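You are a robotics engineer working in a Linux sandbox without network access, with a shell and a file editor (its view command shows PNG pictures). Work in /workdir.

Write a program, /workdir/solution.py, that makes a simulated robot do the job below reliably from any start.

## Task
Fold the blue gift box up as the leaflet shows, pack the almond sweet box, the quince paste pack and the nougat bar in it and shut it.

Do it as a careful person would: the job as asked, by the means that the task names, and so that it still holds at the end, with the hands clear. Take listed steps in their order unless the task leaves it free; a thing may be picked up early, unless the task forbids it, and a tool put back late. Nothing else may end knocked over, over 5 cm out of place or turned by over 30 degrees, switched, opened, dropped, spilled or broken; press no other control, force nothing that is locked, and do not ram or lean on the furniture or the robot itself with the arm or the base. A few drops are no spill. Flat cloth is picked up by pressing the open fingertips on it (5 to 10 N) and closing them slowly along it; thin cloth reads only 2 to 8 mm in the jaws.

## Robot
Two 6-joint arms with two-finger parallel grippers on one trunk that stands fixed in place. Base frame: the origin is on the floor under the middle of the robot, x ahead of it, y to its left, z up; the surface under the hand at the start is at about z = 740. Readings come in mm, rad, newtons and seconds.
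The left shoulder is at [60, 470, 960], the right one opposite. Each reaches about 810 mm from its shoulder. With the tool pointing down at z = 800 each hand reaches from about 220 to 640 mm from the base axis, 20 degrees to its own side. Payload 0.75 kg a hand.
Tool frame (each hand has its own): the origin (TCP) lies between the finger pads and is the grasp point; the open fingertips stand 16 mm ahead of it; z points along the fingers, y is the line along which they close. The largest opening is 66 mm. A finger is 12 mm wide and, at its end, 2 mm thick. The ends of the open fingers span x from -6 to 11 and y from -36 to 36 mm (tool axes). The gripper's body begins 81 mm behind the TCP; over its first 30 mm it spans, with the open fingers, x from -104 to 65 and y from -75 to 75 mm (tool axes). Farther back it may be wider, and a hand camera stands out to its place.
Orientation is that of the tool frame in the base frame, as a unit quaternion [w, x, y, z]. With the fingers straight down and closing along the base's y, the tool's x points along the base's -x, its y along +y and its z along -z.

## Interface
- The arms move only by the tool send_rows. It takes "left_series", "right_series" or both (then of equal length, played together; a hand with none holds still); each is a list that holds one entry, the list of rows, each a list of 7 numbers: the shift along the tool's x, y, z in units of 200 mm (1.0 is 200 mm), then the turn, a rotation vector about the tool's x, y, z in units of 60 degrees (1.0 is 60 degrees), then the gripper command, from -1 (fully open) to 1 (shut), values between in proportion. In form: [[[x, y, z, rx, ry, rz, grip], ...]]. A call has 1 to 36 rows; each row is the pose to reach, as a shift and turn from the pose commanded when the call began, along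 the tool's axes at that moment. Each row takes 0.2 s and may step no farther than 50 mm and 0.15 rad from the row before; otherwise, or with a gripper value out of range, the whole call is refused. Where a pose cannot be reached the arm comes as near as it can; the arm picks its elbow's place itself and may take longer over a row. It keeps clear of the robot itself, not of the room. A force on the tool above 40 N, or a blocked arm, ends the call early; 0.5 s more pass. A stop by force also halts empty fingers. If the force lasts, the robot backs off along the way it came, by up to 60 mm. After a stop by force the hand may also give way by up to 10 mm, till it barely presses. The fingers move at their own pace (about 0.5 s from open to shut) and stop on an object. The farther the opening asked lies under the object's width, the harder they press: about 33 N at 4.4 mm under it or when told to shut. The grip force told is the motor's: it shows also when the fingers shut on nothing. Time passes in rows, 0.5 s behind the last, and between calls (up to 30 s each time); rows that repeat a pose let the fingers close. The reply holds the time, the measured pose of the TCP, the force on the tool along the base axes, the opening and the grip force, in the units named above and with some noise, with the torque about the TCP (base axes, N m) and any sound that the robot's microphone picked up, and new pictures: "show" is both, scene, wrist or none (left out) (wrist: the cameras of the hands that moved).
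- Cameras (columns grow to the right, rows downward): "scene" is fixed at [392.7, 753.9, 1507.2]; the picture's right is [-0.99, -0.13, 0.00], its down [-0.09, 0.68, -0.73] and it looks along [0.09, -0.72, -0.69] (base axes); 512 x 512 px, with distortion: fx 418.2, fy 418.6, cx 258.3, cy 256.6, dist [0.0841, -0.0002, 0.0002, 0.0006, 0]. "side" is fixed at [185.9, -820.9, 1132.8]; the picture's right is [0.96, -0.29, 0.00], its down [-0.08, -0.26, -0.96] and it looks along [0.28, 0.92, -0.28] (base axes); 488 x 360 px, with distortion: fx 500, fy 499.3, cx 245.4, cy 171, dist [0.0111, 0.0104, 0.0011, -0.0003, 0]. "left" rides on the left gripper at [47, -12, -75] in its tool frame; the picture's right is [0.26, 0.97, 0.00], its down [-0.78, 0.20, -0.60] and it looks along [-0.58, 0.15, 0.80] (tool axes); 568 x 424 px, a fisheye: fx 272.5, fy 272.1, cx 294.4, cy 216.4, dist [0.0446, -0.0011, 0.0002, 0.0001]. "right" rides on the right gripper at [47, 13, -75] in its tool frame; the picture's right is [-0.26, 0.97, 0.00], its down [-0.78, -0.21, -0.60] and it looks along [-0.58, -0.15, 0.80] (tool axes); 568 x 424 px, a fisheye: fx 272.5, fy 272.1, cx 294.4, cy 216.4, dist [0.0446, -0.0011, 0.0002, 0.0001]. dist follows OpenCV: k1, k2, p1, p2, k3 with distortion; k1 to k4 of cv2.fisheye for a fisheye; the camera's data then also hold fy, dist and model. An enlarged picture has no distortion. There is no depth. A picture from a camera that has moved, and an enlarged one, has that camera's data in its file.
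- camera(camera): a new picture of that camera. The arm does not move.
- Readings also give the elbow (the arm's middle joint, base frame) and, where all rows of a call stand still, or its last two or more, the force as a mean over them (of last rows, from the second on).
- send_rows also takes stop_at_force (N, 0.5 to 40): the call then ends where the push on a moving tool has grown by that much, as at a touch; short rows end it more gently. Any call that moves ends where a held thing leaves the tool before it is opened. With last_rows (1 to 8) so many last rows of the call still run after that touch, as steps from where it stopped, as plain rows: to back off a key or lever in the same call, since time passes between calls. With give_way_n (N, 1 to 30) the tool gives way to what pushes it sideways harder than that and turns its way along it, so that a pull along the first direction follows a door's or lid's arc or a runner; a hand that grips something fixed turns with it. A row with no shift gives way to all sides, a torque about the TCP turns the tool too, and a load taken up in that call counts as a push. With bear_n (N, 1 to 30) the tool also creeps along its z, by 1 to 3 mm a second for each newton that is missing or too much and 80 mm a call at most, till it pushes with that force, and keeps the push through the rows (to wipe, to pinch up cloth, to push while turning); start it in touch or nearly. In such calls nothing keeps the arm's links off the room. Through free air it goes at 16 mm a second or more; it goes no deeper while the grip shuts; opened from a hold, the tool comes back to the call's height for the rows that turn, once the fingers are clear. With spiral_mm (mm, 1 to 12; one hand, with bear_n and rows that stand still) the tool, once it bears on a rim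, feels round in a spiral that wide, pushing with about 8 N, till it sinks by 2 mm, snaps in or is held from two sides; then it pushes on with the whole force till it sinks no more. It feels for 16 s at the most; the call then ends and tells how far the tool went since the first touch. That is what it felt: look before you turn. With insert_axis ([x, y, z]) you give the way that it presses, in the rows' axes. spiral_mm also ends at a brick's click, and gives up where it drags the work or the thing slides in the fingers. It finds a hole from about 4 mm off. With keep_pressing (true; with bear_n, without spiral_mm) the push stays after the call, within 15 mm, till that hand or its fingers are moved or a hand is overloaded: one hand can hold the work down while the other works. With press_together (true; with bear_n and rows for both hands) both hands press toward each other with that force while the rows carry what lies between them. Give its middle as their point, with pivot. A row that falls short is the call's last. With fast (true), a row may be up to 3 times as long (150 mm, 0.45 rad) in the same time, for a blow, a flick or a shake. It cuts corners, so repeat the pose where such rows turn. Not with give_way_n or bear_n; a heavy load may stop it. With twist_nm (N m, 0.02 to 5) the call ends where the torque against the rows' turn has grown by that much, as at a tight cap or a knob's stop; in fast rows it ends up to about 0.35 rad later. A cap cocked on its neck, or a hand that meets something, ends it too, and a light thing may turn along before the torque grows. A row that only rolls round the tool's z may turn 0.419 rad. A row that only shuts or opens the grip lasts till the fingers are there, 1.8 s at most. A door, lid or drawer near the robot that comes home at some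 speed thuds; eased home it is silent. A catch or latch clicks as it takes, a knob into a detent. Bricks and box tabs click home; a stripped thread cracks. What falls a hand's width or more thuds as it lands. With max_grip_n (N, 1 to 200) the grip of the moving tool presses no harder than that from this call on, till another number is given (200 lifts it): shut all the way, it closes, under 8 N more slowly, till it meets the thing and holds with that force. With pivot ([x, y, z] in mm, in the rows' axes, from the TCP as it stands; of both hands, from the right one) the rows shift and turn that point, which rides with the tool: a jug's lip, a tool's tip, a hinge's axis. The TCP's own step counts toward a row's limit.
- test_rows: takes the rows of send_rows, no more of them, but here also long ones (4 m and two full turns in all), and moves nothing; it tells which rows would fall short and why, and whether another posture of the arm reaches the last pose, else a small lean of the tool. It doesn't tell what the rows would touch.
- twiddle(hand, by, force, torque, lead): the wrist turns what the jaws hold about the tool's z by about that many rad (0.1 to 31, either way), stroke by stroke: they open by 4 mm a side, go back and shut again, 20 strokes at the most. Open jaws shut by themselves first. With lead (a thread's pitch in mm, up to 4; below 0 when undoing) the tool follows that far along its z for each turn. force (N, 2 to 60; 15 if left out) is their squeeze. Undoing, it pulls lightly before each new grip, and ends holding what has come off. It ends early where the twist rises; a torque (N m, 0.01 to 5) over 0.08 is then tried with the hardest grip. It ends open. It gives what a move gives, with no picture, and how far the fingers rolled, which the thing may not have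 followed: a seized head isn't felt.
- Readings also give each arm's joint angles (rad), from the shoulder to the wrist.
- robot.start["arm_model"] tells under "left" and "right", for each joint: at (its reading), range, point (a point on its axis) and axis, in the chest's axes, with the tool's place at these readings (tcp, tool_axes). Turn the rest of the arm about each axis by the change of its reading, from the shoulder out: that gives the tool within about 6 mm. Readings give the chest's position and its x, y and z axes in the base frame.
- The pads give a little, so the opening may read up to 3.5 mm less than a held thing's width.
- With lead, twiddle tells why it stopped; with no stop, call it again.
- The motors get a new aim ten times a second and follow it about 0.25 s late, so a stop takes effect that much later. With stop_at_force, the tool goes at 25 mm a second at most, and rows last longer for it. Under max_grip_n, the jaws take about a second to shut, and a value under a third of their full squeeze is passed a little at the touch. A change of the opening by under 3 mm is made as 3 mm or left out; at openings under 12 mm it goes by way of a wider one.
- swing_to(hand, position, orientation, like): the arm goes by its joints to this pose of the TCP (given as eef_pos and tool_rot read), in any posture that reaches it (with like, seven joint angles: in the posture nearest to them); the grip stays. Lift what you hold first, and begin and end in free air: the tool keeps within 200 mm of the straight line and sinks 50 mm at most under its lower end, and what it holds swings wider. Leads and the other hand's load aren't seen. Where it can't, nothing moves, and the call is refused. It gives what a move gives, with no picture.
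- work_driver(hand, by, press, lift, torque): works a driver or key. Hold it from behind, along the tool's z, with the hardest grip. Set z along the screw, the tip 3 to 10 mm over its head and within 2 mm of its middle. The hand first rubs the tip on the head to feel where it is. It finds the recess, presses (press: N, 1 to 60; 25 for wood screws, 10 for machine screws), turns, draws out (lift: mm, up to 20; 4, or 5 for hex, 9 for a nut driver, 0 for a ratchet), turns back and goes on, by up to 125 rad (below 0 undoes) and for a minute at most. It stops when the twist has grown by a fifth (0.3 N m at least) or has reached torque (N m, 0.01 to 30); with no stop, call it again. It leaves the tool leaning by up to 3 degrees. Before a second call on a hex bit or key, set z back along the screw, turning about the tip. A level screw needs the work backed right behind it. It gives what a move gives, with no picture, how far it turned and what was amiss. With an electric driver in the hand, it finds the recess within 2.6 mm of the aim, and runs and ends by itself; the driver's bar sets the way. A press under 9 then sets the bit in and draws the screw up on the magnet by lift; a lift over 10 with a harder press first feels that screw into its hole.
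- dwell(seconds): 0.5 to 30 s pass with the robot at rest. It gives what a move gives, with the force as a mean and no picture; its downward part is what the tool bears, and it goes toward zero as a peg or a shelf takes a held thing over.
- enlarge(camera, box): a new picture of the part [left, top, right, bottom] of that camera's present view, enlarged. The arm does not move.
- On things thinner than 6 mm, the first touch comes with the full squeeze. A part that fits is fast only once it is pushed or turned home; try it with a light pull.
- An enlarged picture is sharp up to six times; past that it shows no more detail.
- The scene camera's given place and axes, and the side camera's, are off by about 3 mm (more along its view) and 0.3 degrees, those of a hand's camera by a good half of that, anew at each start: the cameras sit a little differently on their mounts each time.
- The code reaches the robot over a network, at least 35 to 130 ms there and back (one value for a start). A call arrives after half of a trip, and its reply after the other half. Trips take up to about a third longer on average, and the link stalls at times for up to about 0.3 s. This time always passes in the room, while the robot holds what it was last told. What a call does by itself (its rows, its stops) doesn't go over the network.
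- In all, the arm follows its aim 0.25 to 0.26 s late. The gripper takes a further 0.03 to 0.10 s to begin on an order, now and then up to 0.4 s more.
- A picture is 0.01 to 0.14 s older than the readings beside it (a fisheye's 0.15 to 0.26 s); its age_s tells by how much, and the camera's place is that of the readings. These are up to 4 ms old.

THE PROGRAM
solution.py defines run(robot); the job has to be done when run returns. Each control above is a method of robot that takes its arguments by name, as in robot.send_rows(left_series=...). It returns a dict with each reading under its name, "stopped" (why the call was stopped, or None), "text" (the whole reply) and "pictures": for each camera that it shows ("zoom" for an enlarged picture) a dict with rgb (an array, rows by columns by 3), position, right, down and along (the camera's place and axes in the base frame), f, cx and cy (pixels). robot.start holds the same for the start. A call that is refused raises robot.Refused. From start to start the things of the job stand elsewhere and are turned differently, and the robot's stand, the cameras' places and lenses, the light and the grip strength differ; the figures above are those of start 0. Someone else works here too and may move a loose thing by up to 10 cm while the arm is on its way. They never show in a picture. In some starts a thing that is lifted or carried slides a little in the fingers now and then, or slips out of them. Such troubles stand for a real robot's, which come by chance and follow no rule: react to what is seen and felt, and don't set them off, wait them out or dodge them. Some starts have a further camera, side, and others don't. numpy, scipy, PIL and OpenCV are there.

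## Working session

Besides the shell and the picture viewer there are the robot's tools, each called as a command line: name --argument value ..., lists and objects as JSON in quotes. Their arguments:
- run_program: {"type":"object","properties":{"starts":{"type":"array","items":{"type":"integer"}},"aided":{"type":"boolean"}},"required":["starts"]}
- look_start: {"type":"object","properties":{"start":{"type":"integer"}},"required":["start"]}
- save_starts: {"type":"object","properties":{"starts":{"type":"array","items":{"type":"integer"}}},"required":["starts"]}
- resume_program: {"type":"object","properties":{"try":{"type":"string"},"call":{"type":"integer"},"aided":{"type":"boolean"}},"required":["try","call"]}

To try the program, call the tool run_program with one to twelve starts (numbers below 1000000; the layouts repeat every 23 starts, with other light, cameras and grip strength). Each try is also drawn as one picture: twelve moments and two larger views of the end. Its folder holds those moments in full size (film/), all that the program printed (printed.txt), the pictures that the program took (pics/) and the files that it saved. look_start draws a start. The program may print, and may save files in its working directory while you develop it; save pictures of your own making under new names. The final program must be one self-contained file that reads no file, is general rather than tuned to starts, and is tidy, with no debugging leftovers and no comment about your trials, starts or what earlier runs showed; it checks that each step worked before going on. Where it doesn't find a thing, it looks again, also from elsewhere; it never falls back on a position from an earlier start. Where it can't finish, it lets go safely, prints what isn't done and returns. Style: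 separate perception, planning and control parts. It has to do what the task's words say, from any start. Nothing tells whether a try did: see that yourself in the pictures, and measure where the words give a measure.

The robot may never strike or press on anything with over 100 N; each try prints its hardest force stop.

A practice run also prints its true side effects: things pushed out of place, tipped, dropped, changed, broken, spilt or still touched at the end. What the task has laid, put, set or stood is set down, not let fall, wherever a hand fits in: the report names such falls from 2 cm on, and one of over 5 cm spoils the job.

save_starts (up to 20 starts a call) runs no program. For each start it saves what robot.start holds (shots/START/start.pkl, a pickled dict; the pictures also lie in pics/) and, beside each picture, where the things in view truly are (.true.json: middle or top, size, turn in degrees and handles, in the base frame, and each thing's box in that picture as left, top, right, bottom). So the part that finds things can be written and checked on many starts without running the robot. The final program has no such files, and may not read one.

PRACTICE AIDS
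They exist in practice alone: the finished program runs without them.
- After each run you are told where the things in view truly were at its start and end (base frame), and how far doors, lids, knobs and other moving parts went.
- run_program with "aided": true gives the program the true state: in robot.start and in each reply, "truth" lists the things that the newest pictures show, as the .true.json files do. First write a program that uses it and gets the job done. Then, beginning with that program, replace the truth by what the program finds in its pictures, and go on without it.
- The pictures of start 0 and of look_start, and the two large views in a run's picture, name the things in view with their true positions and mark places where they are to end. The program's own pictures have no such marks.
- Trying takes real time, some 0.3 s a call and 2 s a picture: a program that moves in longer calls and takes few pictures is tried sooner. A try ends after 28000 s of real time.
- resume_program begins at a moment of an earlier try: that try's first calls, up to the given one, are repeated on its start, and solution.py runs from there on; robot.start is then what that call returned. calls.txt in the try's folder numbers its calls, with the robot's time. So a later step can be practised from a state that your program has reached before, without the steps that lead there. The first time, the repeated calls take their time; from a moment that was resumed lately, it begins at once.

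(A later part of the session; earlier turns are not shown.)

```bash
cd /workdir && ls -la . src x tools && wc -l src/*.py
```

```text
.:
total 156
drwxr-xr-x 12 agent agent  4096 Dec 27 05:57 .
drwxr-xr-x 22 root  root   4096 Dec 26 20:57 ..
drwxr-xr-x  2 agent agent  4096 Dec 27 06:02 __pycache__
-rw-r--r--  1 agent agent   107 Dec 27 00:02 dry.sh
-rw-r--r--  1 agent agent   432 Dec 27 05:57 mk.sh
drwxr-xr-x  3 agent agent  4096 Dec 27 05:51 old
drwxr-xr-x  2 agent agent  4096 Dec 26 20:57 pics
drwxr-xr-x 69 agent agent  4096 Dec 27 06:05 runs
drwxr-xr-x 25 agent agent  4096 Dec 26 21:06 shots
-rw-r--r--  1 agent agent 88940 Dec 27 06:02 solution.py
drwxr-xr-x  2 agent agent  4096 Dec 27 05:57 src
drwxr-xr-x  3 agent agent  4096 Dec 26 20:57 start0
drwxr-xr-x  2 agent agent  4096 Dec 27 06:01 tools
drwxr-xr-x  2 agent agent  4096 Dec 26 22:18 view
drwxr-xr-x  2 agent agent  4096 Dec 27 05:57 x

src:
total 112
drwxr-xr-x  2 agent agent  4096 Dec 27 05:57 .
drwxr-xr-x 12 agent agent  4096 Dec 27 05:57 ..
-rw-r--r--  1 agent agent 11923 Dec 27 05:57 arm.py
-rw-r--r--  1 agent agent  8461 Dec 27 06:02 dev.py
-rw-r--r--  1 agent agent  6554 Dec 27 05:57 geo.py
-rw-r--r--  1 agent agent   560 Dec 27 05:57 item.py
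-rw-r--r--  1 agent agent 19066 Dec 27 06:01 job.py
-rw-r--r--  1 agent agent 16253 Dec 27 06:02 plan.py
-rw-r--r--  1 agent agent  9114 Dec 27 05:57 see.py
-rw-r--r--  1 agent agent  8628 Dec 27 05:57 track.py
-rw-r--r--  1 agent agent  7968 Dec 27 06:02 work.py

tools:
total 68
drwxr-xr-x  2 agent agent 4096 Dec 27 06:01 .
drwxr-xr-x 12 agent agent 4096 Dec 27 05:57 ..
-rw-r--r--  1 agent agent 4437 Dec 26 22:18 calib0.py
-rw-r--r--  1 agent agent 2464 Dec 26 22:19 calib1.py
-rw-r--r--  1 agent agent  796 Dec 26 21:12 cam.py
-rw-r--r--  1 agent agent 5906 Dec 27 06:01 dry.py
-rw-r--r--  1 agent agent  808 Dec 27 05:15 h.py
-rw-r--r--  1 agent agent  800 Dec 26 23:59 lay2.py
-rw-r--r--  1 agent agent  743 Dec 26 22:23 layouts.py
-rw-r--r--  1 agent agent 3324 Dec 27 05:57 lib.py
-rw-r--r--  1 agent agent  793 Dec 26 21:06 mont.py
-rw-r--r--  1 agent agent 1126 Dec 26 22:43 replay_cal.py
-rw-r--r--  1 agent agent 1192 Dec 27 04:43 s7.py
-rw-r--r--  1 agent agent 2400 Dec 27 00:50 srch.py
-rw-r--r--  1 agent agent 1072 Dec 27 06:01 st.py

x:
total 156
drwxr-xr-x  2 agent agent 4096 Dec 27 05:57 .
drwxr-xr-x 12 agent agent 4096 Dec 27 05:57 ..
-rw-r--r--  1 agent agent  637 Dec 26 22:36 e1.py
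-rw-r--r--  1 agent agent 3742 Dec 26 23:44 e10.py
-rw-r--r--  1 agent agent  563 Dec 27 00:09 e11.py
-rw-r--r--  1 agent agent  809 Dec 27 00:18 e12.py
-rw-r--r--  1 agent agent  469 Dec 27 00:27 e13.py
-rw-r--r--  1 agent agent  748 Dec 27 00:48 e14.py
-rw-r--r--  1 agent agent  484 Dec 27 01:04 e15.py
-rw-r--r--  1 agent agent  898 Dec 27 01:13 e16.py
-rw-r--r--  1 agent agent 1082 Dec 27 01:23 e17.py
-rw-r--r--  1 agent agent  792 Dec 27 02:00 e18.py
-rw-r--r--  1 agent agent  960 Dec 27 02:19 e19.py
-rw-r--r--  1 agent agent 1692 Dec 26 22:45 e2.py
-rw-r--r--  1 agent agent  993 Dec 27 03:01 e20.py
-rw-r--r--  1 agent agent 1562 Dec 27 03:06 e21.py
-rw-r--r--  1 agent agent  858 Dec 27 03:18 e22.py
-rw-r--r--  1 agent agent  933 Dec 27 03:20 e23.py
-rw-r--r--  1 agent agent  799 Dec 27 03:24 e24.py
-rw-r--r--  1 agent agent  836 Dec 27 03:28 e25.py
-rw-r--r--  1 agent agent  734 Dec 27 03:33 e26.py
-rw-r--r--  1 agent agent 1382 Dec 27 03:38 e27.py
-rw-r--r--  1 agent agent 1013 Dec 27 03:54 e28.py
-rw-r--r--  1 agent agent  720 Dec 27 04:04 e29.py
-rw-r--r--  1 agent agent 1112 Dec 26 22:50 e3.py
-rw-r--r--  1 agent agent 1315 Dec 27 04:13 e30.py
-rw-r--r--  1 agent agent  542 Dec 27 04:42 e31.py
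-rw-r--r--  1 agent agent  617 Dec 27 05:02 e32.py
-rw-r--r--  1 agent agent 1000 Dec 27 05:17 e33.py
-rw-r--r--  1 agent agent  308 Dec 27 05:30 e34.py
-rw-r--r--  1 agent agent 1201 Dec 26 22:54 e4.py
-rw-r--r--  1 agent agent 1722 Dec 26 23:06 e5.py
-rw-r--r--  1 agent agent 2778 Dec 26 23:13 e6.py
-rw-r--r--  1 agent agent 2237 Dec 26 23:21 e7.py
-rw-r--r--  1 agent agent 3269 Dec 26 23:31 e8.py
-rw-r--r--  1 agent agent 4226 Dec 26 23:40 e9.py
-rw-r--r--  1 agent agent  402 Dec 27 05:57 f1.py
-rw-r--r--  1 agent agent 2897 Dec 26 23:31 lib1.py
  270 src/arm.py
  130 src/dev.py
  192 src/geo.py
   13 src/item.py
  405 src/job.py
  333 src/plan.py
  187 src/see.py
  167 src/track.py
  179 src/work.py
 1876 total
```

```bash
cd /workdir && cat src/geo.py src/see.py
```

```text
import re
from collections import namedtuple

import cv2
import numpy as np
from scipy.optimize import least_squares
from scipy.spatial.transform import Rotation

# ---------------------------------------------------------------- geometry
TABLE_Z = 740.0
HANDS = ("left", "right")
SIDE = {"left": 1, "right": -1}
EX, EY, EZ = np.eye(3)


def sd(a):
    return np.sin(np.radians(a))


def cd(a):
    return np.cos(np.radians(a))


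def unit(v):
    v = np.asarray(v, float)
    return v / np.linalg.norm(v)


def frame(rot=None, pos=None):
    m = np.eye(4)
    if rot is not None:
        m[:3, :3] = rot
    if pos is not None:
        m[:3, 3] = pos
    return m


def inv(m):
    return frame(m[:3, :3].T, -m[:3, :3].T @ m[:3, 3])


def rot_of(vec):
    return cv2.Rodrigues(np.array(vec, float))[0]


def vec_of(rot):
    return Rotation.from_matrix(rot).as_rotvec()


def turn(axis, degrees, point=(0, 0, 0)):
    """The turn about the line along axis through point."""
    r, p = rot_of(np.radians(degrees) * unit(axis)), np.asarray(point, float)
    return frame(r, p - r @ p)


def apply(m, pts):
    return np.asarray(pts, float) @ m[:3, :3].T + m[:3, 3]


def aim(z, y):
    """Tool axes with the fingers along z, closing as nearly along y as they can."""
    z, y = unit(z), np.asarray(y, float)
    y = unit(y - z * (y @ z))
    return np.column_stack([np.cross(y, z), y, z])


def blend(a, b, s):
    step = rot_of(s * vec_of(a[:3, :3].T @ b[:3, :3]))
    return frame(a[:3, :3] @ step, (1 - s) * a[:3, 3] + s * b[:3, 3])


def on_table(x, y, yaw):
    return frame(rot_of(np.radians(yaw) * EZ), (x, y, TABLE_Z))


def yaw_of(m):
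    return np.degrees(np.arctan2(m[1, 0], m[0, 0]))


def levelled(m):
    return on_table(*m[:2, 3], yaw_of(m))


def wrap(a):
    return (a + 180) % 360 - 180


def cuboid(low, high):
    return np.array(np.meshgrid(*zip(low, high)), float).reshape(3, -1).T


def apart(a, b):
    """How far two places on the table differ, in mm; a turn counts at 150 mm from the middle."""
    return np.hypot(np.linalg.norm((a - b)[:2, 3]), 150 * np.radians(wrap(yaw_of(a) - yaw_of(b))))


# ---------------------------------------------------------------- the box
# Box frame: origin on the table under the middle of the floor panel, x towards
# the lid, y to the left. Outlines are those of the flat blank; each starts and
# ends on the panel's crease.
CARD = 3.0


def blank_panels():
    """name -> (parent, point on the crease, its direction, outline)."""
    def both(half):
        return half + [(x, -y) for x, y in half[::-1]]

    def corner(cx, cy, r, start, stop, n):
        return [(cx + r * cd(a), cy + r * sd(a)) for a in np.linspace(start, stop, n)]

    ear = [(60, 85), (60, 134), (63.6, 138), (101.3, 138), (115.5, 113.3), (117, 85)]
    wing = [(123, 77.5), (125, 87), (130, 97), (138, 106), (150, 118), (168.7, 131.3),
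            (203.7, 131.3), (222.7, 77.5)]
    panels = {
        "floor": (None, (0, 0), EX, both([(-56.5, 88), (56.5, 88)])),
        "front": ("floor", (-56.5, 0), EY, both([(-56.5, 85.5), (-119.3, 85.5)]
                                                + corner(-119.3, 0, 10, 90, 18, 3))),
        "back": ("floor", (56.5, 0), -EY, both([(56.5, 85.5), (120, 85.5)])),
        "lid": ("back", (120, 0), -EY, both([(120, 77.5), (230, 77.5)])),
        "tuck": ("lid", (230, 0), -EY, both([(230, 73)] + corner(262.4, 49, 24, 90, 0, 5))),
    }
    for hand, s in SIDE.items():
        def add(name, parent, y, outline):
            panels[f"{hand} {name}"] = (parent, (0, s * y), s * EX, [(u, s * v) for u, v in outline])
        add("front ear", "front", 85, [(-u, v) for u, v in ear])
        add("back ear", "back", 85, ear)
        add("outer", "floor", 88, [(-57.7, 88), (-57.7, 151.5), (57.7, 151.5), (57.7, 88)])
        add("rim", f"{hand} outer", 151.5, [(-53.6, 151.5), (-53.6, 158), (53.6, 158), (53.6, 151.5)])
        add("inner", f"{hand} rim", 158, [(-53.6, 158), (-50.7, 220), (50.7, 220), (53.6, 158)])
        add("wing", "lid", 77.5, wing)
    return {name: (parent, np.array([*point, CARD / 2]), axis, np.array(outline, float))
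            for name, (parent, point, axis, outline) in panels.items()}


PANELS = blank_panels()


def fold(angles):
    """name -> the motion that takes that panel from the flat blank to its folded place."""
    out = {}
    for name, (parent, point, axis, _) in PANELS.items():
        a = angles.get(name, 0.0)
        out[name] = np.eye(4) if parent is None else out[parent] @ turn(axis, a, point) if a else out[parent]
    return out


# ---------------------------------------------------------------- cameras
class Picture:
    """A picture with its lens and the camera's given place."""

    def __init__(self, data):
        self.rgb = np.asarray(data["rgb"])
        self.focal = np.array([data["f"], data.get("fy", data["f"])])
        self.centre = np.array([data["cx"], data["cy"]])
        self.dist = data.get("dist")
        self.fisheye = data.get("model") == "fisheye"
        u, _, v = np.linalg.svd(np.column_stack([data["right"], data["down"], data["along"]]))
        self.pose = frame(u @ v, data["position"])
        self.size = np.array(self.rgb.shape[1::-1])

    def pixels(self, pts):
        """Pixels of points given in the camera's own frame."""
        x, y, z = np.moveaxis(pts, -1, 0)
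        k = self.dist
        if self.fisheye:
            r = np.hypot(x, y)
            t = np.arctan2(r, z)
            s = t * (1 + t ** 2 * (k[0] + t ** 2 * (k[1] + t ** 2 * (k[2] + t ** 2 * k[3])))) / np.maximum(r, 1e-9)
            u, v = x * s, y * s
        else:
            z = np.maximum(z, 1e-3)
            u, v = np.clip(x / z, -3, 3), np.clip(y / z, -3, 3)
            if k is not None:
                r2 = u * u + v * v
                g = 1 + r2 * (k[0] + r2 * (k[1] + r2 * k[4]))
                u, v = (u * g + 2 * k[2] * u * v + k[3] * (r2 + 2 * u * u),
                        v * g + k[2] * (r2 + 2 * v * v) + 2 * k[3] * u * v)
        return np.stack([u, v], -1) * self.focal + self.centre

    def project(self, pts):
        return self.pixels(apply(inv(self.pose), pts))

    def holds(self, px, margin=3):
        ok = ((px > margin) & (px < self.size - 1 - margin)).all(-1)
        if self.fisheye:
            ok &= np.linalg.norm(px - self.centre, axis=-1) < 1.1 * self.focal[0] - margin
        return ok

    def sample(self, image, px):
        px = px.astype(np.float32)
        return cv2.remap(image, px[..., 0], px[..., 1], cv2.INTER_LINEAR, borderMode=cv2.BORDER_REPLICATE)


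# ---------------------------------------------------------------- perception: the flat blank
def blueness(rgb):
    return rgb[..., 2].astype(np.float32) - rgb[..., 0]


def finger_corners(gap, side):
    """Corners of one finger in the tool frame."""
    return np.array([(sx * x + (2.6 if z > 0 else 0), side * (gap / 2 + y), z) for sx in (1, -1)
                     for x, thick, z in ((6, 2, 16), (23, 24, -35), (27, 25, -48), (27, 25, -72))
                     for y in (0, thick)], float)


def fill_hull(mask, picture, corners, value=1):
    """Paints the outline of a convex body."""
    steps = np.linspace(0, 1, 6)[:, None, None, None]
    pts = (corners[:, None] * steps + corners[None] * (1 - steps)).reshape(-1, 3)
    px = np.clip(picture.project(pts), -2000, 2000)
    cv2.fillConvexPoly(mask, cv2.convexHull(px.round().astype(np.int32)), value)


def finger_mask(picture):
    """1 where the camera's own fingers may be."""
    mask = np.zeros(picture.rgb.shape[:2], np.uint8)
    for side in (1, -1):
        fill_hull(mask, picture, apply(picture.tool, finger_corners(picture.gap, side)))
    return cv2.dilate(mask, np.ones((21, 21), np.uint8)).astype(np.float32)


def draw_blank(pose, scale, size):
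    """The blank from above, in a square picture that has x along its columns."""
    image = np.zeros((size, size), np.uint8)
    for _, _, _, outline in PANELS.values():
        pts = (outline @ pose[:2, :2].T + pose[:2, 3]) / scale + size // 2
        cv2.fillPoly(image, [(16 * pts).round().astype(np.int32)], 1, shift=4)
    return image


def edge_points(outline, step):
    """Points along a polygon, with its outward normals there."""
    after = np.roll(outline, -1, axis=0)
    sign = np.sign(np.sum(outline[:, 0] * after[:, 1] - outline[:, 1] * after[:, 0]))
    for a, b in zip(outline, after):
        length = np.linalg.norm(b - a)
        n = max(1, int(length / step))
        for s in (np.arange(n) + 0.5) / n if length > 5 else ():
            yield a + s * (b - a), sign * np.array([b[1] - a[1], a[0] - b[0]]) / length


def blank_edges():
    """Points on the cut edges of the flat blank's upper face, and the normals there."""
    image = draw_blank(np.eye(4), 0.5, 1200)
    points, normals = [], []
    for _, _, _, outline in PANELS.values():
        for p, n in edge_points(outline, 4):
            x, y = (2 * (p + np.outer((1, 2, 3.5), n)) + 600).round().astype(int).T
            on_tab = abs(p[1]) > 219 and 16 < abs(p[0]) < 43
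            if not on_tab and not image[y, x].any():
                points.append([*p, CARD])
                normals.append([*n, 0])
    for su in (1, -1):
        for sv in (1, -1):
            for u in np.linspace(20, 39.4, 6):
                points += [[su * u, sv * 79.7, CARD], [su * u, sv * 84.3, CARD]]
                normals += [[0, sv, 0], [0, -sv, 0]]
    return np.array(points), np.array(normals, float)


BLANK_POINTS, BLANK_NORMALS = blank_edges()


def spot_blank(picture):
    """Roughly where the flat blank lies, and how much of it shows there (0 to 1)."""
    scale, half, corner = 5.0, 62, np.array([-150.0, -550.0])
    x, y = np.meshgrid(corner[0] + scale * np.arange(230), corner[1] + scale * np.arange(290))
    px = picture.project(np.stack([x, y, np.full_like(x, TABLE_Z)], -1))
    seen = picture.holds(px) & (picture.sample(finger_mask(picture), px) < 0.5)
    blue = picture.sample(blueness(picture.rgb), px)
    evidence = (np.clip((blue - 10) / 25, -1, 1) * seen).astype(np.float32)
    best = (-1, None)
    for yaw in range(-180, 180, 3):
        shape = draw_blank(on_table(0, 0, yaw), scale, 2 * half + 1)
        template = 2.0 * shape - cv2.dilate(shape, np.ones((9, 9), np.uint8))
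        _, score, _, at = cv2.minMaxLoc(cv2.matchTemplate(evidence, template.astype(np.float32), cv2.TM_CCORR))
        if score / np.abs(template).sum() > best[0]:
            best = (score / np.abs(template).sum(), on_table(*(corner + scale * (np.array(at) + half)), yaw))
    return best[1], best[0]


def twist(x):
    """A small motion: three shifts (mm) and three turns (hundredths of a radian)."""
    return frame(rot_of(x[3:] / 100), x[:3])


def blue_borders(picture, blue, hidden, px, normals, reach):
    """How far along each normal the nearest end of blue lies, and whether there is one."""
    t = np.arange(-reach - 3, reach + 3.01, 0.5)
    lines = px[:, None] + t[:, None] * normals[:, None]
    value = np.clip(picture.sample(blue, lines), 0, None)
    hid = picture.sample(hidden, lines) > 0.01
    over = value[:, 6:] - value[:, :-6] / 2
    ends = (value[:, :-12] > 25) & (over[:, :-6] >= 0) & (over[:, 1:-5] < 0) & ~hid[:, 12:] & ~hid[:, :-12]
    i, k = np.arange(len(px)), np.argmin(np.where(ends, np.abs(t[6:-6]), np.inf), axis=1)
    part = over[i, k] / np.maximum(over[i, k] - over[i, k + 1], 1e-6)
    return t[6:-6][k] + 0.5 * np.clip(part, 0, 1), ends[i, k] & picture.holds(px, 6)


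def fit_blank(picture, guess):
    """The blank's pose as the camera sees it, that pose's weight, and the share of edges that fit."""
    blue, hidden, seen = blueness(picture.rgb), finger_mask(picture), inv(picture.pose) @ guess
    for reach in (30, 24, 18, 12, 8, 5, 3, 3, 2):
        px = picture.pixels(apply(seen, BLANK_POINTS))
        along = picture.pixels(apply(seen, BLANK_POINTS + 0.5 * np.cross(EZ, BLANK_NORMALS))) - px
        normals = along[:, ::-1] * [-1, 1] / np.linalg.norm(along, axis=1)[:, None]
        away, found = blue_borders(picture, blue, hidden, px, normals, reach)
        if found.sum() < 40:
            return seen, np.zeros((6, 6)), 0.0
        points, target, n = BLANK_POINTS[found], (px + away[:, None] * normals)[found], normals[found]

        def misfit(x):
            return ((picture.pixels(apply(twist(x) @ seen, points)) - target) * n).sum(1)

        for _ in range(4):
            r = misfit(np.zeros(6))
            jac = np.stack([(misfit(0.01 * e) - r) / 0.01 for e in np.eye(6)], 1)
            w = (1 + (r / max(0.5, reach / 4)) ** 2) ** -2
            weight = jac.T @ (jac * w[:, None])
            seen = twist(-np.linalg.solve(weight + 0.05 * reach * np.eye(6), jac.T @ (w * r))) @ seen
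    showing = picture.holds(px, 6) & (picture.sample(hidden, px[None])[0] < 0.01)
    return seen, weight, (np.abs(r) < 1).sum() / max(showing.sum(), 120)


def finger_tips(hand):
    """The corners of the open fingers that stand out in that hand's picture (tool frame)."""
    return np.array([[8.1, 33 * SIDE[hand], 15.3], [8.9, -33 * SIDE[hand], 13.7]])


def find_tips(pictures):
    """The pixels of finger_tips in pictures taken by one open hand."""
    image = np.median([p.rgb.max(-1) for p in pictures], axis=0).astype(np.uint8)
    first, r, out = pictures[0], 24, []
    for tip in finger_tips(first.hand):
        x, y = first.project(apply(first.tool, tip)).round().astype(int)
        patch = cv2.resize(image[y - r:y + r + 1, x - r:x + r + 1], None, fx=4, fy=4, interpolation=cv2.INTER_CUBIC)
        dark = cv2.threshold(patch, 0, 1, cv2.THRESH_BINARY_INV + cv2.THRESH_OTSU)[1]
        _, labels, stats, _ = cv2.connectedComponentsWithStats(
            cv2.morphologyEx(dark, cv2.MORPH_OPEN, np.ones((5, 5), np.uint8)))
        rows, cols = np.nonzero(labels == 1 + np.argmax(stats[1:, 4]))
        ahead = -0.6 * np.sign(tip[1]) * cols - rows
        end = ahead > ahead.max() - 3
        out.append(np.array([cols[end].mean(), rows[end].mean()]) / 4 - 0.375 + [x - r, y - r])
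    return np.array(out)


def calibrate(arms, views):
    """Fits the arms' joint offsets and camera mounts to views (picture, the blank as seen, weight).

    Returns the blank's place, and how far each view disagrees with it.
    """
    spread = np.r_[np.radians([1, 0.5, 0.5, 2.5, 2.5, 3]), 1.2, 1.2, 1.2, 0.3, 0.3, 0.3]
    roots = [np.linalg.cholesky(np.linalg.inv(4 * np.linalg.inv(weight) + 0.02 * np.eye(6))).T for _, _, weight in views]
    taken = {hand: [picture for picture, _, _ in views if picture.hand == hand] for hand in HANDS}
    tips = {hand: find_tips(pictures) for hand, pictures in taken.items()}

    def own(x):
        return dict(zip(HANDS, x[:24].reshape(2, 12) * spread))

    def errors(x):
        for (picture, seen, _), root in zip(views, roots):
            p = own(x)[picture.hand]
            camera = arms[picture.hand].camera_pose(picture.q, picture.given, p[:6], twist(p[6:]))
            e = inv(camera) @ on_table(*x[24:]) @ inv(seen)
            yield root @ np.r_[e[:3, 3], 100 * vec_of(e[:3, :3])]

    def misfit(x):
        out = [x[:24], *errors(x)]
        for hand, p in own(x).items():
            px = taken[hand][0].pixels(apply(inv(arms[hand].camera @ twist(p[6:])), finger_tips(hand)))
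            out.append((px - tips[hand]).ravel() / 0.6)
        return np.concatenate(out)

    first = views[0][0].pose @ views[0][1]
    x = least_squares(misfit, np.r_[np.zeros(24), first[:2, 3], yaw_of(first)], loss="cauchy", f_scale=3.0, max_nfev=20).x
    for hand, p in own(x).items():
        arms[hand].recalibrate(p[:6], twist(p[6:]))
    return on_table(*x[24:]), [np.linalg.norm(e) for e in errors(x)]
```

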